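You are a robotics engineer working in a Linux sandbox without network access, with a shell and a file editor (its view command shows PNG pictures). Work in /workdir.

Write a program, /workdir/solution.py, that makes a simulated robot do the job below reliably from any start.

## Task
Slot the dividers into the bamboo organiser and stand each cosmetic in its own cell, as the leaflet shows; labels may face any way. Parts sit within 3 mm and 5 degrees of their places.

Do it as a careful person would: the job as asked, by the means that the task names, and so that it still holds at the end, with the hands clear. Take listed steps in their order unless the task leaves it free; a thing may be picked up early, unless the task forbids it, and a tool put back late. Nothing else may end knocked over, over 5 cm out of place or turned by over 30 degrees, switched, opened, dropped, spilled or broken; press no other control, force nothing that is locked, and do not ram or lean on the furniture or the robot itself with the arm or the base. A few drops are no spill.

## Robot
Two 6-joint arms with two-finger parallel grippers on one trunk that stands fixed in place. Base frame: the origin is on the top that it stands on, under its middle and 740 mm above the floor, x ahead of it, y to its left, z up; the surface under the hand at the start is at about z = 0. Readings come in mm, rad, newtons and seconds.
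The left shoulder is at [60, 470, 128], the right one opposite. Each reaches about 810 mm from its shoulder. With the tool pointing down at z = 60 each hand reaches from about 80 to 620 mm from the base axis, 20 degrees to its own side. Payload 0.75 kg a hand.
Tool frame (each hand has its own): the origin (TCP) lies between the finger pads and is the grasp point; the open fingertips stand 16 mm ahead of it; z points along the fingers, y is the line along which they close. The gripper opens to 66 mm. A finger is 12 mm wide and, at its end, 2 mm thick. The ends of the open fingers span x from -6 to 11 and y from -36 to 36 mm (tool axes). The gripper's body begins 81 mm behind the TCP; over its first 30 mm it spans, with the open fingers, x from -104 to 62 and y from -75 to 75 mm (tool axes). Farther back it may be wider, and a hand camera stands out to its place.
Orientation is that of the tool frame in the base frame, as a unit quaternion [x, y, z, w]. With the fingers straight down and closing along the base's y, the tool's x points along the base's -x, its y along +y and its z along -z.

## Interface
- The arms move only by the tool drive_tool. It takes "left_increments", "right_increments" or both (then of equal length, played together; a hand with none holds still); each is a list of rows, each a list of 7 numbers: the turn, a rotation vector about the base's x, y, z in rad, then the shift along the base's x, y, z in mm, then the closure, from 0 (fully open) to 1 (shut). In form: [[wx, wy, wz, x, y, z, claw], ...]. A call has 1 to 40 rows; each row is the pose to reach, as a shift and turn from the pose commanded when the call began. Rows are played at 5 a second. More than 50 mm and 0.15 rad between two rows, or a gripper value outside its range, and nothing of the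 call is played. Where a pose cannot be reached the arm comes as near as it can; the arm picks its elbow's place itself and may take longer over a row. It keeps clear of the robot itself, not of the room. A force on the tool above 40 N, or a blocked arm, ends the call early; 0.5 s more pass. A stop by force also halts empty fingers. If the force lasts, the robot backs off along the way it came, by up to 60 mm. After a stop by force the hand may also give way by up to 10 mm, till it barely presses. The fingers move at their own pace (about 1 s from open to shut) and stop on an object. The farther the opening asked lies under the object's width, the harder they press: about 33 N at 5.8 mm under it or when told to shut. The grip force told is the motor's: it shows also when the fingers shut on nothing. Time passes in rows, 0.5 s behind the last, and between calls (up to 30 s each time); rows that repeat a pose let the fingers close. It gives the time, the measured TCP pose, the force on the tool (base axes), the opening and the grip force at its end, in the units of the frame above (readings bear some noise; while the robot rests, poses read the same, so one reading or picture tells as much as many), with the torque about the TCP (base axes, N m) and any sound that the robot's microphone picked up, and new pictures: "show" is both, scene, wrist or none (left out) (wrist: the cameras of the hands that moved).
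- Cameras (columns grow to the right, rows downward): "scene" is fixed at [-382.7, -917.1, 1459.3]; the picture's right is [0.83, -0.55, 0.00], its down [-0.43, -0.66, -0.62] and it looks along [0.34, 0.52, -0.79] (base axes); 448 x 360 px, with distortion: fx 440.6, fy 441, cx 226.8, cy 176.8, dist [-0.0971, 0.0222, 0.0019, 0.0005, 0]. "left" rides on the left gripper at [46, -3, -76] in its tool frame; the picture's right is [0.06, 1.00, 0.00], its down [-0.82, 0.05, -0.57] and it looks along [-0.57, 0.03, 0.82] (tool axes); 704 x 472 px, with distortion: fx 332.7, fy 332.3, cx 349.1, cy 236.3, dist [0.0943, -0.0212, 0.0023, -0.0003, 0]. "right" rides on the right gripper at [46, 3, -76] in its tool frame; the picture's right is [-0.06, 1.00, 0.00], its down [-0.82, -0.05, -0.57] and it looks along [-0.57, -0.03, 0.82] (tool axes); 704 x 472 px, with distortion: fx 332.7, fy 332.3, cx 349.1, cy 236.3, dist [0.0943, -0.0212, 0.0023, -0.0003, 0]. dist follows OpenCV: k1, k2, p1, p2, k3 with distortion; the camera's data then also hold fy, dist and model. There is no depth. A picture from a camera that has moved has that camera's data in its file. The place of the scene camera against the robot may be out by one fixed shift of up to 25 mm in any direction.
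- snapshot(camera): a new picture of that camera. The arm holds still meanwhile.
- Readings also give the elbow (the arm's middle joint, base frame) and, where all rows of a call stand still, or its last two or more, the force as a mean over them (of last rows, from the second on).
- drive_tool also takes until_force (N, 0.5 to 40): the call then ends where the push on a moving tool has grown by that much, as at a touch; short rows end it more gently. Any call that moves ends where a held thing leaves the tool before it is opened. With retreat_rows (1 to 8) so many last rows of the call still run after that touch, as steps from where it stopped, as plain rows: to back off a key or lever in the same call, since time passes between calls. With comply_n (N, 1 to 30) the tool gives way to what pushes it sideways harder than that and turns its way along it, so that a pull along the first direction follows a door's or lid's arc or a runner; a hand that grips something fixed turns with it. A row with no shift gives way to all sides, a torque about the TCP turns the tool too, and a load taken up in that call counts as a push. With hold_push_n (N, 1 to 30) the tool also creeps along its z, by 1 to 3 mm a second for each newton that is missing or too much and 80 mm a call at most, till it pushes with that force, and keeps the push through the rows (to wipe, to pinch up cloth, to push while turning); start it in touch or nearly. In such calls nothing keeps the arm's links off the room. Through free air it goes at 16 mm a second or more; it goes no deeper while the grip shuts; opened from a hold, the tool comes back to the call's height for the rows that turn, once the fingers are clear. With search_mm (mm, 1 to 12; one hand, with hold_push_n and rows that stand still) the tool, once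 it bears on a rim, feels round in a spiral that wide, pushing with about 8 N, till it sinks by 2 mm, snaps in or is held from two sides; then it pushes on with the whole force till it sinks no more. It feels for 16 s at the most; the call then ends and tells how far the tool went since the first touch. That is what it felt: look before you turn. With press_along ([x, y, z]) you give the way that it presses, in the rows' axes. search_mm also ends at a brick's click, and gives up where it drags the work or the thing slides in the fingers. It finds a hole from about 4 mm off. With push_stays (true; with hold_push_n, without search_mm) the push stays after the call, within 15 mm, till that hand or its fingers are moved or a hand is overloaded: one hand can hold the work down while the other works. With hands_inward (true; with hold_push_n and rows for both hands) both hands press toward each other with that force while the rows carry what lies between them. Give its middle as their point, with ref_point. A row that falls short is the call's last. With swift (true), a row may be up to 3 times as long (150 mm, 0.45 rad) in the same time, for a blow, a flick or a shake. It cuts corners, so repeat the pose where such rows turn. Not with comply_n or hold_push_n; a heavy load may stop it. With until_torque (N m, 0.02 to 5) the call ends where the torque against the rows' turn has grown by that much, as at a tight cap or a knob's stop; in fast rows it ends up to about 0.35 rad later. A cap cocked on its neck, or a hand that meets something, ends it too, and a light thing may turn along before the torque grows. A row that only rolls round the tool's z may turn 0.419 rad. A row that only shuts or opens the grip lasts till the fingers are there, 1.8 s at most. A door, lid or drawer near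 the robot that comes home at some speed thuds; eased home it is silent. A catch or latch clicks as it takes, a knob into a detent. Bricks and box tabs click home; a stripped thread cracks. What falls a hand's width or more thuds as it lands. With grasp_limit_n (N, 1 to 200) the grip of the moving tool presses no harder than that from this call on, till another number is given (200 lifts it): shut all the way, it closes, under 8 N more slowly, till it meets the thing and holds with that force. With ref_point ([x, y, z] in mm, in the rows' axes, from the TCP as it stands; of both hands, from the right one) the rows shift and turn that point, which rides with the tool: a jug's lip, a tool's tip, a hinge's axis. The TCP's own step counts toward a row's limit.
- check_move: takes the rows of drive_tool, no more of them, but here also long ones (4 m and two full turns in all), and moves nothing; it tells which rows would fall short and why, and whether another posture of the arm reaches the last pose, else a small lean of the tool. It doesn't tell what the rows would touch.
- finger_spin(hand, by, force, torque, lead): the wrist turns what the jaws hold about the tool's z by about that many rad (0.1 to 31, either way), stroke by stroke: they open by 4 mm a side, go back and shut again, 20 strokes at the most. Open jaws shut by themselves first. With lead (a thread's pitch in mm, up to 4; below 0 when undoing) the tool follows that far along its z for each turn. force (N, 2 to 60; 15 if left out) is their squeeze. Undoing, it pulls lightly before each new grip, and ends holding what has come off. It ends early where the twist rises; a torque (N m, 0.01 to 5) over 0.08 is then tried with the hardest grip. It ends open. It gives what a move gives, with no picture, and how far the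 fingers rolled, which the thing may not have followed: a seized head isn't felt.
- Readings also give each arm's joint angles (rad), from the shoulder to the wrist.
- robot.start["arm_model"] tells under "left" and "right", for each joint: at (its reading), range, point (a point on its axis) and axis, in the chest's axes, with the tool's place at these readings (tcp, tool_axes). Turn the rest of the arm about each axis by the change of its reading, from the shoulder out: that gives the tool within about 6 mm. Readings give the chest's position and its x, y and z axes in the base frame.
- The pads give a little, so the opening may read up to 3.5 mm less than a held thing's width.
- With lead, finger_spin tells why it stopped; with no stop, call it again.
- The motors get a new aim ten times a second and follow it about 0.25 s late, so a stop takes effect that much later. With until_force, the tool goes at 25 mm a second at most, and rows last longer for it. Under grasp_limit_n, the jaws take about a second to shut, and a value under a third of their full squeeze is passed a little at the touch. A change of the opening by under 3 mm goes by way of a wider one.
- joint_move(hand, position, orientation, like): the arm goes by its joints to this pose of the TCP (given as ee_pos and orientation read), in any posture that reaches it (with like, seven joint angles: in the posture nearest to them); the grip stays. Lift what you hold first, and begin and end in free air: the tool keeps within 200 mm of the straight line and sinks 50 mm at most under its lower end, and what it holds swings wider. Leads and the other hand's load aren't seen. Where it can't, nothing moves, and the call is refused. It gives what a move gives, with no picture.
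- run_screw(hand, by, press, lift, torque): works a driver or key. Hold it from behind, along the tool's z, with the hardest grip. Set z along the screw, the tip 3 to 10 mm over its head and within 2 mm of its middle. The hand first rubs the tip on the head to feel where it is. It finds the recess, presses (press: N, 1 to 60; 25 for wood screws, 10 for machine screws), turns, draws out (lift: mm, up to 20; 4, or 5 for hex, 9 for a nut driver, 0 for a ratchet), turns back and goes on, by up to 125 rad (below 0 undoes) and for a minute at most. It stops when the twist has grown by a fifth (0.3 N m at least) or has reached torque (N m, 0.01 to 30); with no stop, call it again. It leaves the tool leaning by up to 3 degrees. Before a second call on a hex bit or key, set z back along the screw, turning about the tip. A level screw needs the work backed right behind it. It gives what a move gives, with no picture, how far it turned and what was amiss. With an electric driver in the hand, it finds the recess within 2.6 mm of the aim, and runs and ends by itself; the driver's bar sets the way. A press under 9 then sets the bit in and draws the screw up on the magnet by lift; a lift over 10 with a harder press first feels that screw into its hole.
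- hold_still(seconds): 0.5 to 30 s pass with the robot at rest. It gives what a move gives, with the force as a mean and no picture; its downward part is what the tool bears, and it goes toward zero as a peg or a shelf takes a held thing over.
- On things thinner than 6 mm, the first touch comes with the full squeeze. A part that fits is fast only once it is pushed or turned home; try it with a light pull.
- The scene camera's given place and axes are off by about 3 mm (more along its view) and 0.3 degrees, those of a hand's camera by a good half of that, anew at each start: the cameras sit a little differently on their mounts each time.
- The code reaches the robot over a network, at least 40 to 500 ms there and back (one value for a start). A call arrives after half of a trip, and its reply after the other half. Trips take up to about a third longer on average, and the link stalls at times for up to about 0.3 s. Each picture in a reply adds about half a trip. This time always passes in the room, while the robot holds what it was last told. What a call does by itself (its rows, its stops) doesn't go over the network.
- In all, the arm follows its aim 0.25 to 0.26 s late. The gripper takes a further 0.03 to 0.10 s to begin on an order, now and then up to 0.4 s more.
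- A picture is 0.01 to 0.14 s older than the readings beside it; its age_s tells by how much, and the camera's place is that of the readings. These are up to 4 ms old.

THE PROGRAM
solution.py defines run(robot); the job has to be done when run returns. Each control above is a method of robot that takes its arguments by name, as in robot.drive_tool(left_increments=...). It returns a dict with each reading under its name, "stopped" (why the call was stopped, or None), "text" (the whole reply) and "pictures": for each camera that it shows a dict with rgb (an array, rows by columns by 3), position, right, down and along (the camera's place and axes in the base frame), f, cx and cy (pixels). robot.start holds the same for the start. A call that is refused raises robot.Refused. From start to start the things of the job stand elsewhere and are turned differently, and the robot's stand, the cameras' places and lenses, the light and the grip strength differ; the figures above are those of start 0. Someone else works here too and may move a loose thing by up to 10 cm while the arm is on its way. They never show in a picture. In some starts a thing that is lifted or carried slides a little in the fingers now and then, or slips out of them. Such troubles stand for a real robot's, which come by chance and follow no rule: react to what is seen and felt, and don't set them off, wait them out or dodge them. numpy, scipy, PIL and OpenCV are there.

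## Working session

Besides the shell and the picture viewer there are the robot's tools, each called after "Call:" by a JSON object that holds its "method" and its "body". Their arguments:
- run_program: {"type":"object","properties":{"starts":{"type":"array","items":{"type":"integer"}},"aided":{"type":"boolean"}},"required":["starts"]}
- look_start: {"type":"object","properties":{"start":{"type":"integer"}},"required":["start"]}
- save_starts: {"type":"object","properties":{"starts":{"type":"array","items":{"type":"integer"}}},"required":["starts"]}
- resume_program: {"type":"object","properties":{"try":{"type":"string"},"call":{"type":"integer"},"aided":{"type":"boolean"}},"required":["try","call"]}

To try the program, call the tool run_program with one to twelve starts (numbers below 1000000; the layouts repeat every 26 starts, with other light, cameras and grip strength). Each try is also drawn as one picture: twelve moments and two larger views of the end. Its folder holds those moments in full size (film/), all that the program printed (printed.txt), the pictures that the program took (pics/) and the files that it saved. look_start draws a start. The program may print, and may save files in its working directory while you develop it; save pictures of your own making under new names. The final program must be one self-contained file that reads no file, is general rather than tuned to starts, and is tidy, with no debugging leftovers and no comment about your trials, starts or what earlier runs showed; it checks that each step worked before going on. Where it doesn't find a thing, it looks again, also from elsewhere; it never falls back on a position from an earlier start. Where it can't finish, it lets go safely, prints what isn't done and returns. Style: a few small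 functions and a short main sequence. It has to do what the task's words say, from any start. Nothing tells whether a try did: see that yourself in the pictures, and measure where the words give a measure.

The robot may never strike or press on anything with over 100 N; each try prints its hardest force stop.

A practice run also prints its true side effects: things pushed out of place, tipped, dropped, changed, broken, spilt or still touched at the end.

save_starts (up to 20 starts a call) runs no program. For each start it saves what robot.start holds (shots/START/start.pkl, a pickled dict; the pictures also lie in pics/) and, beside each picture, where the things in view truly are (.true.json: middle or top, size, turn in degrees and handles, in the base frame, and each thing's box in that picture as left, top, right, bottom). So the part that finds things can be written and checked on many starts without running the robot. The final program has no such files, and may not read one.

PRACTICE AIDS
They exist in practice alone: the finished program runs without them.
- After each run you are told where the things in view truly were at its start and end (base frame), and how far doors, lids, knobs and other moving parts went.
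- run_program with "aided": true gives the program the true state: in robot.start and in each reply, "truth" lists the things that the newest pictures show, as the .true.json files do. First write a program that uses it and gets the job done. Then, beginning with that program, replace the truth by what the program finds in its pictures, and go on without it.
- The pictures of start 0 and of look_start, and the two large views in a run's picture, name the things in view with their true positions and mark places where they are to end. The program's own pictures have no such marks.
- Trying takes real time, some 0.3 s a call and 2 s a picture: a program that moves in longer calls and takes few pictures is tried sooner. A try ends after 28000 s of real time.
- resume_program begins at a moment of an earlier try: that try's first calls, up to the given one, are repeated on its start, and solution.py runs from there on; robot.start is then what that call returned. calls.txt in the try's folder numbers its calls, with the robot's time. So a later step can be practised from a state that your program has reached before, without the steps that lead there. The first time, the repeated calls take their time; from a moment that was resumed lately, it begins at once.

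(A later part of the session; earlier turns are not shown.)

```bash
cd /workdir && ls -la . src dev && wc -l src/*.py && cat src/a_core.py src/b_arm.py
```

```text
.:
total 72
drwxr-xr-x  9 agent agent  4096 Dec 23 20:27 .
drwxr-xr-x 22 root  root   4096 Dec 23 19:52 ..
drwxr-xr-x  2 agent agent  4096 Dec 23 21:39 dev
drwxr-xr-x  2 agent agent  4096 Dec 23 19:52 pics
drwxr-xr-x 26 agent agent  4096 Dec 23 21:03 runs
drwxr-xr-x 32 agent agent  4096 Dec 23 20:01 shots
-rw-r--r--  1 agent agent 33592 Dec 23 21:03 solution.py
drwxr-xr-x  2 agent agent  4096 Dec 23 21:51 src
drwxr-xr-x  3 agent agent  4096 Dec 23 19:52 start0
drwxr-xr-x  2 agent agent  4096 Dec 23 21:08 v

dev:
total 71104
drwxr-xr-x 2 agent agent     4096 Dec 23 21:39 .
drwxr-xr-x 9 agent agent     4096 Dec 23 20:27 ..
-rw-r--r-- 1 agent agent     1539 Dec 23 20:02 base_explore.py
-rw-r--r-- 1 agent agent      685 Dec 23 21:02 build.py
-rw-r--r-- 1 agent agent    11093 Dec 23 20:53 calib.pkl
-rw-r--r-- 1 agent agent  6916947 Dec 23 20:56 colours.pkl
-rw-r--r-- 1 agent agent     2907 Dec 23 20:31 cover.py
-rw-r--r-- 1 agent agent     1128 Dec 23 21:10 crop.py
-rw-r--r-- 1 agent agent     3369 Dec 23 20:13 edge.py
-rw-r--r-- 1 agent agent  1591701 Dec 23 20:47 edges.pkl
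-rw-r--r-- 1 agent agent 64002973 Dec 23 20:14 fits.pkl
-rw-r--r-- 1 agent agent     1823 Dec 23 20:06 geo.py
-rw-r--r-- 1 agent agent     1710 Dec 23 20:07 kin.py
-rw-r--r-- 1 agent agent     3332 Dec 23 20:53 lib.py
-rw-r--r-- 1 agent agent     3003 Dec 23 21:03 m_div.py
-rw-r--r-- 1 agent agent     1298 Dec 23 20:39 m_survey.py
-rw-r--r-- 1 agent agent      796 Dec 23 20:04 mont.py
-rw-r--r-- 1 agent agent      516 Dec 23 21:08 pics.py
-rw-r--r-- 1 agent agent     1160 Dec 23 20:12 plot.py
-rw-r--r-- 1 agent agent      586 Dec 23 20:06 t1.py
-rw-r--r-- 1 agent agent     2297 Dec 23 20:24 t10.py
-rw-r--r-- 1 agent agent      350 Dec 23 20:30 t11.py
-rw-r--r-- 1 agent agent     1521 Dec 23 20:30 t12.py
-rw-r--r-- 1 agent agent      670 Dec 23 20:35 t13.py
-rw-r--r-- 1 agent agent      634 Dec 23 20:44 t14.py
-rw-r--r-- 1 agent agent      910 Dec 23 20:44 t15.py
-rw-r--r-- 1 agent agent      945 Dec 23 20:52 t16.py
-rw-r--r-- 1 agent agent      656 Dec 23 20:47 t17.py
-rw-r--r-- 1 agent agent     2955 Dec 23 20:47 t18.py
-rw-r--r-- 1 agent agent     2166 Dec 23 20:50 t19.py
-rw-r--r-- 1 agent agent      572 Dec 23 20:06 t2.py
-rw-r--r-- 1 agent agent     1129 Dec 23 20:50 t20.py
-rw-r--r-- 1 agent agent      967 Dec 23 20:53 t21.py
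-rw-r--r-- 1 agent agent     2149 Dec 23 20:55 t22.py
-rw-r--r-- 1 agent agent     1771 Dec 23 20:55 t23.py
-rw-r--r-- 1 agent agent      947 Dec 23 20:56 t24.py
-rw-r--r-- 1 agent agent      605 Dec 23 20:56 t25.py
-rw-r--r-- 1 agent agent      769 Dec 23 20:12 t3.py
-rw-r--r-- 1 agent agent      868 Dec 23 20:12 t4.py
-rw-r--r-- 1 agent agent     1222 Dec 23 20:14 t5.py
-rw-r--r-- 1 agent agent     1772 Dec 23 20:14 t6.py
-rw-r--r-- 1 agent agent     2489 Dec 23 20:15 t7.py
-rw-r--r-- 1 agent agent     2208 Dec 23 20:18 t8.py
-rw-r--r-- 1 agent agent      551 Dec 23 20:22 t9.py
-rw-r--r-- 1 agent agent      215 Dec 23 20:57 u1.py
-rw-r--r-- 1 agent agent     1249 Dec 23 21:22 u10.py
-rw-r--r-- 1 agent agent     1020 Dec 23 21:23 u11.py
-rw-r--r-- 1 agent agent     1078 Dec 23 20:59 u2.py
-rw-r--r-- 1 agent agent      374 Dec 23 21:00 u3.py
-rw-r--r-- 1 agent agent      660 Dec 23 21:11 u4.py
-rw-r--r-- 1 agent agent      924 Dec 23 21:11 u5.py
-rw-r--r-- 1 agent agent      369 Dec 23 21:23 u6.py
-rw-r--r-- 1 agent agent     1437 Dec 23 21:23 u7.py
-rw-r--r-- 1 agent agent      541 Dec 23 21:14 u8.py
-rw-r--r-- 1 agent agent      423 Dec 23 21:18 u9.py
-rw-r--r-- 1 agent agent     1117 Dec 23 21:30 w1.py
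-rw-r--r-- 1 agent agent     3030 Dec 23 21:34 w2.py
-rw-r--r-- 1 agent agent      425 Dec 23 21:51 w3.py
-rw-r--r-- 1 agent agent     2682 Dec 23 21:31 world0.pkl
-rw-r--r-- 1 agent agent     2682 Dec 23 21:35 world1.pkl
-rw-r--r-- 1 agent agent     2682 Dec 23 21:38 world10.pkl
-rw-r--r-- 1 agent agent     2682 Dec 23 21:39 world11.pkl
-rw-r--r-- 1 agent agent     2682 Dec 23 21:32 world14.pkl
-rw-r--r-- 1 agent agent     2682 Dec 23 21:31 world15.pkl
-rw-r--r-- 1 agent agent     2682 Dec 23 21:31 world17.pkl
-rw-r--r-- 1 agent agent     2682 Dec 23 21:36 world19.pkl
-rw-r--r-- 1 agent agent     2682 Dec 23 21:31 world2.pkl
-rw-r--r-- 1 agent agent     2682 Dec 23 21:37 world20.pkl
-rw-r--r-- 1 agent agent     2682 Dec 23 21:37 world21.pkl
-rw-r--r-- 1 agent agent     2682 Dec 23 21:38 world23.pkl
-rw-r--r-- 1 agent agent     2682 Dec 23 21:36 world4.pkl
-rw-r--r-- 1 agent agent     2682 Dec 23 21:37 world6.pkl
-rw-r--r-- 1 agent agent     2182 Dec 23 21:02 wrap.py

src:
total 68
drwxr-xr-x 2 agent agent 4096 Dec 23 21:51 .
drwxr-xr-x 9 agent agent 4096 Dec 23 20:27 ..
-rw-r--r-- 1 agent agent 2100 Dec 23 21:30 a_core.py
-rw-r--r-- 1 agent agent 7577 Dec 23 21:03 b_arm.py
-rw-r--r-- 1 agent agent 7241 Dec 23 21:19 c_vision.py
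-rw-r--r-- 1 agent agent 3881 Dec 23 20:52 d_kit.py
-rw-r--r-- 1 agent agent 7062 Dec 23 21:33 e_things.py
-rw-r--r-- 1 agent agent 5792 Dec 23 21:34 f_colour.py
-rw-r--r-- 1 agent agent 8105 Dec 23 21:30 g_scene.py
-rw-r--r-- 1 agent agent 9587 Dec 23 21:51 h_plan.py
   71 src/a_core.py
  136 src/b_arm.py
  138 src/c_vision.py
   70 src/d_kit.py
  129 src/e_things.py
  102 src/f_colour.py
  126 src/g_scene.py
  165 src/h_plan.py
  937 total
"""Build the make-up organiser as its leaflet shows: dividers first, then the cosmetics row by row.

Lengths are in mm. A pose is a 4 x 4 matrix in the base frame; most helpers take stacks of them.
"""
from collections import namedtuple
from copy import copy
from itertools import islice, product

import cv2
import numpy as np
from numpy.linalg import inv, norm
from scipy.optimize import least_squares
from scipy.spatial.transform import Rotation


class Trouble(Exception):
    """A step did not work out."""


# ---------------------------------------------------------------- poses

def shift(x=0.0, y=0.0, z=0.0):
    x, y, z = np.broadcast_arrays(x, y, z)
    pose = np.tile(np.eye(4), x.shape + (1, 1))
    pose[..., :3, 3] = np.stack([x, y, z], -1)
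    return pose


def turn(axis, angle):
    i, j = {"x": (1, 2), "y": (2, 0), "z": (0, 1)}[axis]
    pose = np.tile(np.eye(4), np.shape(angle) + (1, 1))
    pose[..., i, i] = pose[..., j, j] = np.cos(angle)
    pose[..., j, i], pose[..., i, j] = np.sin(angle), -np.sin(angle)
    return pose


def flat(x, y, yaw, z=0.0):
    return shift(x, y, z) @ turn("z", yaw)


def twist(step):
    """The pose of a rotation vector followed by a shift."""
    step = np.asarray(step, float)
    pose = shift(*np.moveaxis(step[..., 3:], -1, 0))
    pose[..., :3, :3] = Rotation.from_rotvec(step[..., :3].reshape(-1, 3)).as_matrix().reshape(step.shape[:-1] + (3, 3))
    return pose


def step_between(start, end):
    """Rotation vector and shift, in base axes, that lead from one pose to another."""
    rotation = Rotation.from_matrix(end[:3, :3] @ start[:3, :3].T).as_rotvec()
    return np.r_[rotation, end[:3, 3] - start[:3, 3]]


def stepped(pose, step):
    moved = twist(step)
    moved[:3, :3], moved[:3, 3] = moved[:3, :3] @ pose[:3, :3], pose[:3, 3] + step[3:]
    return moved


def carry(pose, points):
    return np.asarray(points, float) @ np.swapaxes(pose[..., :3, :3], -1, -2) + pose[..., None, :3, 3]


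def unit(vectors):
    return vectors / (norm(vectors, axis=-1, keepdims=True) + 1e-12)


deg = np.radians
DOWN = turn("y", np.pi)

# ---------------------------------------------------------------- arms

UPPER_ARM, FOREARM, HAND, OPENING = shift(59.55, 0, 300), 300.0, 199.7, 66.0
JOINT_LOW = np.array([-2.95, -1.7, 0.36, -2.0, 0.35, -2.95])
JOINT_HIGH = np.array([2.95, 1.17, 2.95, 2.0, 2.13, 2.95])
FRICTION = np.array([0.0045, 0.011, 0.0055, 0.0015, 0.001, 0.005])
LEVER = np.array([200.0, 200.0, 200.0, 1.0, 1.0, 1.0])
# How far an arm may differ from its readings: joint offsets, then the seats of its base, its hand and its camera.
ARM_DOUBT = np.r_[0.015, 0.007, 0.005, 0.04, 0.03, 0.04, 0.005, 0.005, 1e-4, 2, 2, 3,
                  0.002, 0.002, 1e-4, 0.8, 0.8, 1.2, 0.003, 0.003, 0.003, 1.5, 1.5, 2.5]


class Arm:
    """One arm. Joint angles are always the motors' readings; poses are true ones unless called as read."""

    def __init__(self, robot, side):
        self.robot, self.side, self.sign = robot, side, 1 if side == "right" else -1
        self.shoulder, self.error, self.closure = shift(60, -470 * self.sign, 128), np.zeros(24), 0.0
        self.read(robot.start)
        self.mount = inv(self.as_read(self.q)) @ camera_pose(robot.start["pictures"][side])
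        self.aim = self.as_read(self.q - self.sag(self.q))

    def links(self, q, error=None):
        """Poses of the elbow, the wrist and the tool."""
        error = self.error if error is None else error
        q, sign, base = np.moveaxis(q + error[..., :6], -1, 0), self.sign, self.shoulder @ twist(error[..., 6:12])
        elbow = base @ turn("z", sign * q[0]) @ turn("y", q[1]) @ UPPER_ARM @ turn("y", q[2])
        wrist = elbow @ shift(z=FOREARM) @ turn("z", sign * q[3]) @ turn("y", q[4])
        return elbow, wrist, wrist @ turn("z", sign * q[5]) @ shift(z=HAND) @ twist(error[..., 12:18])

    def tool_at(self, q):
        return self.links(q)[2]

    def as_read(self, q):
        return self.links(q, np.zeros(24))[2]

    @property
    def tool(self):
        return self.tool_at(self.q)

    def joints_for(self, tool):
        tool = inv(self.shoulder @ twist(self.error[6:12])) @ tool @ inv(twist(self.error[12:18]))
        x, y, z = np.moveaxis(tool[..., :3, 3] - HAND * tool[..., :3, 2], -1, 0)
        upper, crank = norm(UPPER_ARM[:3, 3]), np.arctan2(UPPER_ARM[0, 3], UPPER_ARM[2, 3])
        bend = np.arccos(np.clip((x * x + y * y + z * z - upper ** 2 - FOREARM ** 2) / (2 * upper * FOREARM), -1, 1))
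        waist = np.arctan2(y, x)
        lean = np.arctan2(np.hypot(x, y), z) - np.arctan2(FOREARM * np.sin(bend), upper + FOREARM * np.cos(bend))
        rest = turn("y", -lean - bend) @ turn("z", -waist) @ tool
        return np.stack([self.sign * waist, lean - crank, bend + crank,
                         self.sign * np.arctan2(rest[..., 1, 2], rest[..., 0, 2]),
                         np.arccos(np.clip(rest[..., 2, 2], -1, 1)),
                         self.sign * np.arctan2(rest[..., 2, 1], -rest[..., 2, 0])], -1) - self.error[:6]

    def sag(self, q):
        """How far the soft joints give under the arm's own weight."""
        outward = [np.cos(q[0]), self.sign * np.sin(q[0]), 0]
        elbow, wrist, tool = ((link - self.shoulder)[:3, 3] @ outward for link in self.links(q, np.zeros(24)))
        outer = 0.45 * (elbow + wrist) + 0.5 * wrist + 0.4 * tool
        return np.array([0, 2.7e-5 * (0.4 * elbow + outer), 1.9e-5 * (outer - 1.8 * elbow), 0, 0, 0])

    def read(self, reply):
        tool = shift(*reply[self.side + "_ee_pos"])
        tool[:3, :3] = Rotation.from_quat(reply[self.side + "_orientation"]).as_matrix()
        self.q = np.delete(reply[self.side + "_joint angles"], 2)
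        self.refine(tool)
        self.gap, self.force = reply[self.side + "_finger_gap"], np.array(reply[self.side + "_force"])

    def refine(self, tool):
        """Correct the coarse joint angles by the finer reading of the tool's pose."""
        here = self.as_read(self.q)
        slopes = np.array([step_between(here, near) for near in self.as_read(self.q + 1e-4 * np.eye(6))]) * LEVER / 1e-4
        self.q = self.q + np.linalg.solve(slopes @ slopes.T + 1e4 * np.eye(6), slopes @ (step_between(here, tool) * LEVER))

    def look(self):
        picture = self.robot.snapshot(camera=self.side)["pictures"][self.side]
        self.refine(camera_pose(picture) @ inv(self.mount))
        return View(self, picture)

    def send(self, aims, closure, **options):
        """Play commanded poses; raises Trouble if the robot ends the call early."""
        steps = [(a, step_between(a, b)) for a, b in zip([self.aim, *aims], aims)]
        counts = [int(max(norm(step[:3]) / 0.14, norm(step[3:]) / 45)) + 1 for _, step in steps]
        aims = [stepped(a, step * k / count) for (a, step), count in zip(steps, counts) for k in range(1, count + 1)]
        for first in range(0, len(aims), 40):
            part = aims[first:first + 40]
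            rows = [[*map(float, step_between(self.aim, aim)), float(closure)] for aim in part]
            reply = self.robot.drive_tool(**{self.side + "_increments": rows}, **options)
            self.read(reply)
            self.aim, self.closure = part[-1], closure
            if reply["stopped"] or "out of reach" in reply["text"]:
                self.aim = self.as_read(self.q - self.sag(self.q))
                raise Trouble(f"the {self.side} arm stopped short ({reply['stopped'] or 'out of reach'})")

    def follow(self, path, pace=30.0, learn=0.5):
        """Go through joint angles at pace mm a row, pushing through the joints' friction and then easing off.

        The share learn of the miss at the end is put down to an error in the commanded pose.
        """
        corners = np.vstack([self.q, path])
        fine = np.vstack([corners[:1], *(np.linspace(a, b, 11)[1:] for a, b in zip(corners, corners[1:]))])
        travel = norm(np.diff(self.tool_at(fine)[:, :3, 3], axis=0), axis=1)
        length = np.r_[0, np.cumsum(np.maximum(travel, 270 * norm(np.diff(fine, axis=0), axis=1)) + 1e-9)]
        stops = np.linspace(0, length[-1], int(length[-1] / pace) + 2)
        way = np.stack([np.interp(stops, length, angles) for angles in fine.T], 1)
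        goals = list(zip(way[1:], FRICTION * np.clip(np.diff(way, axis=0) / 0.001, -1, 1)))
        goals += [goals[-1]] * 2 + [(way[-1], 0)]
        self.send([self.as_read(q - self.sag(q) + push) for q, push in goals], self.closure)
        miss = step_between(self.as_read(way[-1]), self.as_read(self.q))
        self.aim = stepped(self.aim, learn * miss)
        return miss

    def line(self, goal, start=None):
        """Joint angles along the straight way to a tool pose."""
        start = self.tool if start is None else start
        step = step_between(start, goal)
        count = int(norm(step * LEVER) / 15) + 1
        return self.joints_for(np.array([stepped(start, step * k / count) for k in range(1, count + 1)]))

    def glide(self, goal, pace=15.0, learn=0.5):
        return self.follow(self.line(goal), pace, learn)

    def settle(self, goal, within=1.0, tries=6):
        """Repeat the move to a tool pose until the readings agree with it."""
        for _ in range(tries):
            if norm(step_between(goal, self.tool) * LEVER * [0.4, 0.4, 0.4, 1, 1, 1]) < within:
                return
            self.glide(goal)

    def set_gap(self, gap, **options):
        """Open or shut the fingers without moving the hand."""
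        self.send([self.aim] * 2, np.clip(1 - gap / OPENING, 0, 1), **options)


def slack(q):
    """How far joint angles stay inside their useful range."""
    return np.minimum(q - JOINT_LOW, JOINT_HIGH - q).min(-1)
```

```bash
cd /workdir && cat src/c_vision.py src/d_kit.py src/e_things.py
```

```text
# ---------------------------------------------------------------- pictures

# A finger as its camera sees it, in the tool's frame with y counted from the pad.
FINGER = np.array([(-25.7, 6.8, -50.5), (-1.2, 0, 16.6), (9.1, 0, 16.8), (12.3, 11.1, -2.8),
                   (15.5, 22, -22), (32.5, 60, -53.5), (0, 60, -90), (-33, 9, -70)])


def camera_pose(picture):
    pose = shift(*picture["position"])
    pose[:3, :3] = Rotation.from_matrix(np.transpose([picture[axis] for axis in ("right", "down", "along")])).as_matrix()
    return pose


class View:
    """A picture from a hand's camera, with the arm's state when it was taken."""

    def __init__(self, arm, picture):
        self.arm, self.q, self.gap = arm, arm.q, arm.gap
        self.mount = inv(arm.as_read(arm.q)) @ camera_pose(picture)
        self.rgb, self.dist = np.asarray(picture["rgb"], np.float32), picture["dist"]
        self.focus, self.centre = np.array([picture["f"], picture["fy"]]), np.array([picture["cx"], picture["cy"]])
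        self.align()

    def align(self):
        """Place the camera, and mask the fingers, by what is known of the arm."""
        self.camera, self.tool = self.camera_for(self.arm.error), self.arm.tool_at(self.q)
        self.free = np.ones(self.rgb.shape[:2], np.uint8)
        for finger in self.fingers():
            rim = np.linspace(finger, np.roll(finger, -1, 0), 8, axis=1).reshape(-1, 3)
            cv2.fillPoly(self.free, [self.project(carry(self.tool, rim)).astype(np.int32)], 0)
        self.free = cv2.erode(self.free, np.ones((9, 9)), borderType=cv2.BORDER_CONSTANT, borderValue=0)

    def fingers(self):
        return [(FINGER + (0, self.gap / 2, 0)) * (1, side, 1) for side in (-1, 1)]

    def camera_for(self, error):
        return self.arm.links(self.q, error)[2] @ self.mount @ twist(error[..., 18:])

    def pixels(self, points):
        """Project points of the camera's frame; those far outside its view land far outside the picture."""
        depth = np.maximum(points[..., 2], 0.6 * np.hypot(points[..., 0], points[..., 1]) + 1e-3)
        x, y = points[..., 0] / depth, points[..., 1] / depth
        (k1, k2, p1, p2), r = self.dist[:4], x * x + y * y
        gain = 1 + k1 * r + k2 * r * r + 2 * (p1 * y + p2 * x)
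        return np.stack([x * gain + p2 * r, y * gain + p1 * r], -1) * self.focus + self.centre

    def project(self, points):
        return self.pixels(carry(inv(self.camera), points))

    def shows(self, points):
        """Which points of the camera's frame are in the picture and clear of the fingers."""
        return sample(self.free, self.pixels(points)) > 0

    def covers(self, place):
        """Whether the picture shows anything close above a place."""
        return self.shows(carry(inv(self.camera), place + np.mgrid[-20:21:40, -20:21:40, 0:61:30].reshape(3, -1).T)).any()


def sample(image, pixels):
    """Interpolated values of an image at any array of pixels; zero outside it."""
    count = pixels.size // 2
    grid = np.zeros((count // 1024 + 1, 1024, 2), np.float32)
    grid.reshape(-1, 2)[:count] = pixels.reshape(-1, 2)
    values = cv2.remap(image, grid, None, cv2.INTER_LINEAR)
    return values.reshape(-1, *image.shape[2:])[:count].reshape(pixels.shape[:-1] + image.shape[2:])


# ---------------------------------------------------------------- fitting outlines
# An outline is a list of marks; a mark is three points: on the edge, a little along it, a little inside.

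def edge(start, end, inward, step=5.0):
    start, end = np.array(start, float), np.array(end, float)
    count = int(norm(end - start) / step) + 1
    points = start + (end - start) * ((np.arange(count) + 0.5) / count)[:, None]
    return np.stack([points, points + 0.1 * unit(end - start), points + 0.1 * np.array(inward)], 1)


def rectangle(half_x, half_y, z, sense=1, step=5.0):
    return np.vstack([edge((k * half_x, -half_y, z), (k * half_x, half_y, z), (-k * sense, 0, 0), step) for k in (-1, 1)]
                     + [edge((-half_x, k * half_y, z), (half_x, k * half_y, z), (0, -k * sense, 0), step) for k in (-1, 1)])


def placed(pose, outline):
    return carry(pose, outline.reshape(-1, 3)).reshape(pose.shape[:-2] + outline.shape)


def woodiness(colours):
    return colours @ np.array([1.0, 0.0, -0.5], np.float32)


def any_change(colours):
    return norm(colours, axis=-1) * 0.7


def find_edges(view, marks, reach, contrast):
    """Normals of the projected marks, how far along them the nearest strong edge lies, and how much it counts."""
    at, ahead, inside = np.moveaxis(view.pixels(marks), 1, 0)
    along = unit(ahead - at)
    normal = along[:, ::-1] * [-1, 1]
    normal *= np.sign(((inside - at) * normal).sum(1))[:, None]
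    steps = np.arange(-reach - 1, reach + 1.1, 0.5)
    strip = at[:, None, None] + steps[:, None, None] * normal[:, None, None] + np.arange(-2, 3)[:, None] * along[:, None, None]
    profile = sample(view.rgb, strip).mean(2)
    rise, steps = contrast(profile[:, 4:] - profile[:, :-4]), steps[2:-2]
    peak = np.argmax(rise * np.exp(-0.5 * (steps / reach) ** 2), 1)
    inner = np.clip(peak, 1, len(steps) - 2)
    before, top, after = (rise[np.arange(len(at)), inner + k] for k in (-1, 0, 1))
    miss = steps[inner] + 0.25 * np.clip((before - after) / np.minimum(before - 2 * top + after, -1e-6), -2, 2)
    return normal, miss, np.clip((top - 5) / 20, 0, 1) * (peak == inner)


def fit_edges(sights, prior, spread, reaches, contrast, start=None):
    """Fit parameters to the edges in pictures, looking ever nearer. Returns them, their doubt and the share of edges met.

    A sight is (view, outline, used, shows): outline maps stacks of the used parameters to marks in the
    camera's frame, and shows tells which of their points can be seen.
    """
    spread = np.asarray(spread, float)
    state = np.zeros(len(prior)) if start is None else (start - prior) / spread
    for reach in reaches:
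        slopes, misses, weights = [], [], []
        for view, outline, used, shows in sights:
            marks = outline((prior + state * spread)[used] + np.eye(len(used) + 1, len(used), -1) * 1e-3 * spread[used])
            marks = marks[:, shows(marks[0, :, 0])]
            normal, miss, weight = find_edges(view, marks[0], reach, contrast)
            at, slope = view.pixels(marks[:, :, 0]), np.zeros((len(miss), len(prior)))
            slope[:, used] = ((at[1:] - at[0]) * normal).sum(-1).T * 1e3
            slopes.append(slope), misses.append(miss), weights.append(weight)
        slope, miss, weight = map(np.concatenate, (slopes, misses, weights))
        step, noise = np.zeros(len(prior)), 0.25 * reach + 0.3
        for width in (2, 1.4, 1, 1):
            trust = weight / (1 + ((miss - slope @ step) / (width * noise)) ** 2) ** 2 / noise ** 2
            firmness = slope.T @ (slope * trust[:, None]) + np.eye(len(prior))
            step = np.linalg.solve(firmness, slope.T @ (trust * miss) - state)
        state = state + step
    met = (weight > 0.15) & (np.abs(miss - slope @ step) < 1.2)
    shares = [part.sum() / (len(part) + 5) for part in np.split(met, np.cumsum([len(m) for m in misses])[:-1])]
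    return prior + state * spread, np.sqrt(np.diag(inv(firmness))) * spread, np.array(shares)
# ---------------------------------------------------------------- the organiser and the calibration

FELT, FLOOR, RIM, PITCH = 8.0, 16.0, 48.0, 44.0
TRAY_OUTLINE = np.vstack([rectangle(72.1, 94.1, RIM), rectangle(63.9, 85.9, RIM, -1)])
BOARD_OUTLINE = rectangle(139.2, 359.4, 7.4, -1)


def spot_tray(view):
    """Search a picture for the organiser's rim; returns its rough pose in the camera's frame."""
    across = np.arange(-300, 300, 2.0)
    grid = np.stack(np.broadcast_arrays(across, across[:, None], RIM), -1)
    x, y = np.abs(np.meshgrid(np.arange(-80, 81, 2.0), np.arange(-102, 103, 2.0)))
    depth = np.maximum(x - 68, y - 90)
    template = ((np.abs(depth) <= 4) - 0.5 * (np.abs(depth) <= 10)).astype(np.float32)
    wood, best = woodiness(view.rgb) * view.free, (-np.inf, None)
    for plane in flat(320, 0, deg(np.arange(-15, 16, 3.0))[:, None], np.arange(-30, 31, 10.0)).reshape(-1, 4, 4):
        rectified = sample(wood, view.project(carry(plane, grid)))
        _, score, _, (column, row) = cv2.minMaxLoc(cv2.matchTemplate(rectified, template, cv2.TM_CCORR))
        if score > best[0]:
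            best = score, plane @ shift(across[column] + 80, across[row] + 102)
    return inv(view.camera) @ best[1]


def lock_on(view):
    """The organiser's pose in the camera's frame, or None if the picture does not show it."""
    rough = spot_tray(view) @ shift(z=RIM)
    sight = view, lambda p: placed(rough @ twist(p) @ shift(z=-RIM), TRAY_OUTLINE), np.arange(6), view.shows
    step, _, share = fit_edges([sight], np.zeros(6), [0.06] * 3 + [10] * 3, (10, 7, 5, 3, 2), woodiness)
    note("lock", view.arm.side, step, share)
    return rough @ twist(step) @ shift(z=-RIM) if share[0] > 0.6 else None


def finger_sight(view, used):
    """The fingers' own edges, which tell how the camera sits on the hand."""
    marks = np.vstack([np.vstack([edge(0.6 * a + 0.4 * b, b, (0, -a[1], 0), 4), edge(b, c, (0, -a[1], 0), 3), edge(c, d, (30, 0, 0), 4)])
                       for a, b, c, d, *_ in view.fingers()])
    return view, lambda p: placed(inv(view.arm.mount @ twist(p)), marks), used, lambda points: np.full(len(points), True)


def calibrate(arms, views):
    """Find how both arms differ from their readings, along with the poses of the organiser and its board."""
    prior = np.r_[np.zeros(48), 320, 0, 0, 20, 0, 0]
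    spread = np.r_[ARM_DOUBT, ARM_DOUBT, 200, 200, 0.2, 3, 3, 0.01]

    def sight(view):
        def outline(p):
            tray = inv(view.camera_for(p[:, :24])) @ flat(*p[:, 24:27].T)
            return np.concatenate([placed(tray, TRAY_OUTLINE), placed(tray @ flat(*p[:, 27:].T), BOARD_OUTLINE)], 1)
        return view, outline, np.r_[24 * arms.index(view.arm) + np.arange(24), 48:54], view.shows

    def first_lock(arm):
        for view in views:
            if view.arm is arm and (pose := lock_on(view)) is not None:
                return sight(view), placed(pose, TRAY_OUTLINE)[::20, 0]
        raise Trouble(f"the {arm.side} camera does not find the organiser")

    def mismatch(state):
        p = prior + state * spread
        return np.r_[np.ravel([outline(p[None, used])[0, ::20, 0][:len(rim)] - rim for (_, outline, used, _), rim in locks]), state]

    locks = [first_lock(arm) for arm in arms]
    start = prior + least_squares(mismatch, np.zeros(54)).x * spread
    sights = [sight(view) for view in views] + [finger_sight(view, 24 * arms.index(view.arm) + np.arange(18, 24)) for view in views]
    found, doubt, shares = fit_edges(sights, prior, spread, (14, 12, 10, 7, 5, 3, 2, 2), woodiness, start)
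    note("calibration", np.degrees(found[[0, 1, 2, 3, 4, 5, 24, 25, 26, 27, 28, 29]]), found[48:], shares)
    for arm, error in zip(arms, found[:48].reshape(2, 24)):
        arm.error = error
    for view in views:
        view.align()
    return flat(*found[48:51]), flat(*found[48:51]) @ flat(*found[51:])
# ---------------------------------------------------------------- things

def lipstick(colour):
    return [(1, 25.4, 10.6, 10.7, "black"), (29.2, 75.6, 10.8, 10.8, colour)], (58, 48, 38)


def varnish(colour):
    return [(1.3, 29.8, 13.9, 14.3, colour), (29.8, 38.5, 14.3, 9.1, colour), (38.5, 73.6, 9.1, 7.9, "white")], (56, 49, 16)


# In the leaflet's order: rows from the back, each from the left. Each has sections (two heights, the radii
# there and a colour) and the heights at which to grip it, the best first.
COSMETICS = {
    "primer": ([(1.1, 66.3, 15.8, 15.8, "beige"), (69.7, 99.8, 12.6, 12.4, "gold")], (82, 50)),
    "face mist": ([(1.5, 78.7, 14.8, 14.8, "teal"), (83.6, 107.7, 10.3, 9.8, "silver")], (93, 62)),
    "lip gloss": ([(1, 56.5, 10.6, 10.7, "purple"), (56.6, 97.7, 11, 10.6, "silver")], (80, 68, 45)),
    "kabuki brush": ([(1.2, 54, 14.4, 14.7, "black"), (56, 77.8, 13.6, 17.2, "brown"), (77.8, 88.7, 17.2, 10.7, "brown")], (72, 40)),
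    "red lipstick": lipstick("red"), "pink lipstick": lipstick("pink"), "orange lipstick": lipstick("orange"),
    "blush stick": ([(1, 24.5, 14.4, 14.4, "white"), (27.8, 69.6, 14.4, 14.4, "white")], (52, 43, 35)),
    "blue nail varnish": varnish("blue"), "green nail varnish": varnish("green"), "yellow nail varnish": varnish("yellow")}


class Block:
    """A box-shaped thing; its pose is that of the middle of its underside."""

    def __init__(self, name, pose, size, marks=None):
        self.name, self.pose, self.half, self.height, self.marks = name, pose, np.array(size) / 2, size[2], marks

    def distance(self, points):
        beyond = np.abs(carry(inv(self.pose), points) - (0, 0, self.half[2])) - self.half
        return norm(np.maximum(beyond, 0), axis=-1) + np.minimum(beyond.max(-1), 0)

    def outline(self, pose):
        return placed(pose, self.marks)


class Divider(Block):
    """A divider that runs along its x axis. The long ones are slotted from above, the short ones from below."""

    spins = turn("z", np.array([0, np.pi]))

    def __init__(self, kind, pose):
        length, slots, mouth, holds = (171, (-44, 0, 44), 36, (22, -22)) if kind == "long" else (127, (-22, 22), 0, (0, 42, -42))
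        marks = [rectangle(length / 2, 2, z, step=4) for z in (0, 36)]
        marks = [part[np.abs(part[:, 0, :1] - slots).min(1) > 4] for part in marks]
        for y in (-2, 2):
            marks += [edge((x, y, 0), (x, y, 36), (-x, 0, 0), 3) for x in (-length / 2, length / 2)]
            marks += [edge((x + k, y, 18), (x + k, y, mouth), (k, 0, 0), 4) for x in slots for k in (-2.4, 2.4)]
        super().__init__(kind + " divider", pose, (length, 4, 36), np.vstack(marks))
        self.holds = [((x, 0, 19), 4, 2.0 * (abs(x) > 30)) for x in holds]
        self.shell = np.mgrid[-1:1:21j, 0:1, 0:2:3j].reshape(3, -1).T * self.half


class Round:
    """A thing turned about its z axis; its pose is that of the middle of its foot."""

    def __init__(self, name, pose, sections):
        self.name, self.pose, self.sections = name, pose, sections
        self.profile = np.vstack([((low, lower), (high, upper)) for low, high, lower, upper, _ in sections]).T
        self.height, self.radius = self.profile.max(1)

    def distance(self, points):
        x, y, z = np.moveaxis(carry(inv(self.pose), points), -1, 0)
        off_axis, nearest = np.hypot(x, y), np.inf
        for low, high, lower, upper, _ in self.sections:
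            out, past = off_axis - np.interp(z, (low, high), (lower, upper)), np.maximum(low - z, z - high)
            nearest = np.minimum(nearest, np.hypot(np.maximum(out, 0), np.maximum(past, 0)) + np.minimum(np.maximum(out, past), 0))
        return nearest


class Cosmetic(Round):
    """A bottle, stick or brush. A hold is a place to grip, the width there and how much less it is liked."""

    spins = turn("z", deg(np.arange(0, 360, 15.0)))

    def __init__(self, name):
        super().__init__(name, None, COSMETICS[name][0])
        self.holds = [((0, 0, z), 2 * np.interp(z + np.arange(-7, 11), *self.profile).max(), (self.height - z - 17) / 8) for z in COSMETICS[name][1]]
        z = np.linspace(0, self.height, 9)
        self.shell = around(deg(np.arange(0, 360, 45))[:, None], np.interp(z, *self.profile), z, 0, 0, 1)[:, :, 0].reshape(-1, 3)

    def outline(self, pose):
        """Marks on the flanks and rings for a stack of poses in the camera's frame."""
        eye, marks = inv(pose)[:, :3, 3], []
        facing, away = np.arctan2(eye[:, 1:2], eye[:, :1]), np.hypot(eye[:, 1:2], eye[:, :1])
        for low, high, lower, upper, _ in self.sections:
            slope, z = (upper - lower) / (high - low), np.arange(low + 3, high - 1, 4.0)
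            flank = np.arccos(np.clip((lower + slope * (eye[:, 2:] - low)) / away, -1, 1))
            marks += [around(facing + side * flank, lower + slope * (z - low), z, 0, slope, 1) for side in (-1, 1)]
            ring = facing + np.linspace(-np.pi, np.pi, 16, endpoint=False)
            marks += [around(ring, radius, level, 1 / radius, 0, 0) for radius, level in ((lower, low), (upper, high))]
        marks = np.concatenate(marks, 1)
        return carry(pose, marks.reshape(len(pose), -1, 3)).reshape(marks.shape)


def around(angle, radius, z, *along):
    """Marks at cylinder coordinates, on edges that run along the given change of those."""
    steps = 0.1 * np.array([(0, 0, 0), along, (0, -1, 0)])
    angle, radius, z = (value[..., None] + step for value, step in zip(np.broadcast_arrays(angle, radius, z), steps.T))
    return np.stack([radius * np.cos(angle), radius * np.sin(angle), z], -1)


def clearance(things, points):
    return np.min([thing.distance(points) for thing in things] + [np.full(points.shape[:-1], 999.0)], 0)


def in_sight(view, points, things):
    """Which points a picture shows, unhidden by the things."""
    rays = points[:, None] + unit(view.camera[:3, 3] - points)[:, None] * np.geomspace(2.5, 170, 20)[:, None]
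    return view.shows(carry(inv(view.camera), points)) & (clearance(things, rays).min(1) > -0.3)


def refit(thing, views, others, spread, reaches=(4, 3, 2, 2), frame=None):
    """Fit a thing's pose to its edges, turning it about frame. Returns the share of them met in each picture."""
    frame = shift(*(thing.pose @ shift(z=thing.height / 2))[:3, 3]) if frame is None else frame
    seat = inv(frame) @ thing.pose

    def sight(view):
        marks = thing.outline((inv(view.camera) @ thing.pose)[None])[0]
        seen = in_sight(view, carry(view.camera, marks[:, 0]), [thing, *others])
        return view, lambda p: thing.outline(inv(view.camera) @ frame @ twist(p) @ seat), np.arange(6), lambda _: seen

    sights = [one for one in map(sight, views) if one[3](None).sum() > 10]
    if not sights:
        return np.zeros(1)
    step, doubt, shares = fit_edges(sights, np.zeros(6), np.array(spread) + 1e-6, reaches, any_change)
    note("refit", thing.name, step * [57.3, 57.3, 57.3, 1, 1, 1], doubt * [57.3, 57.3, 57.3, 1, 1, 1], shares)
    thing.pose = frame @ twist(step) @ seat
    return shares
```

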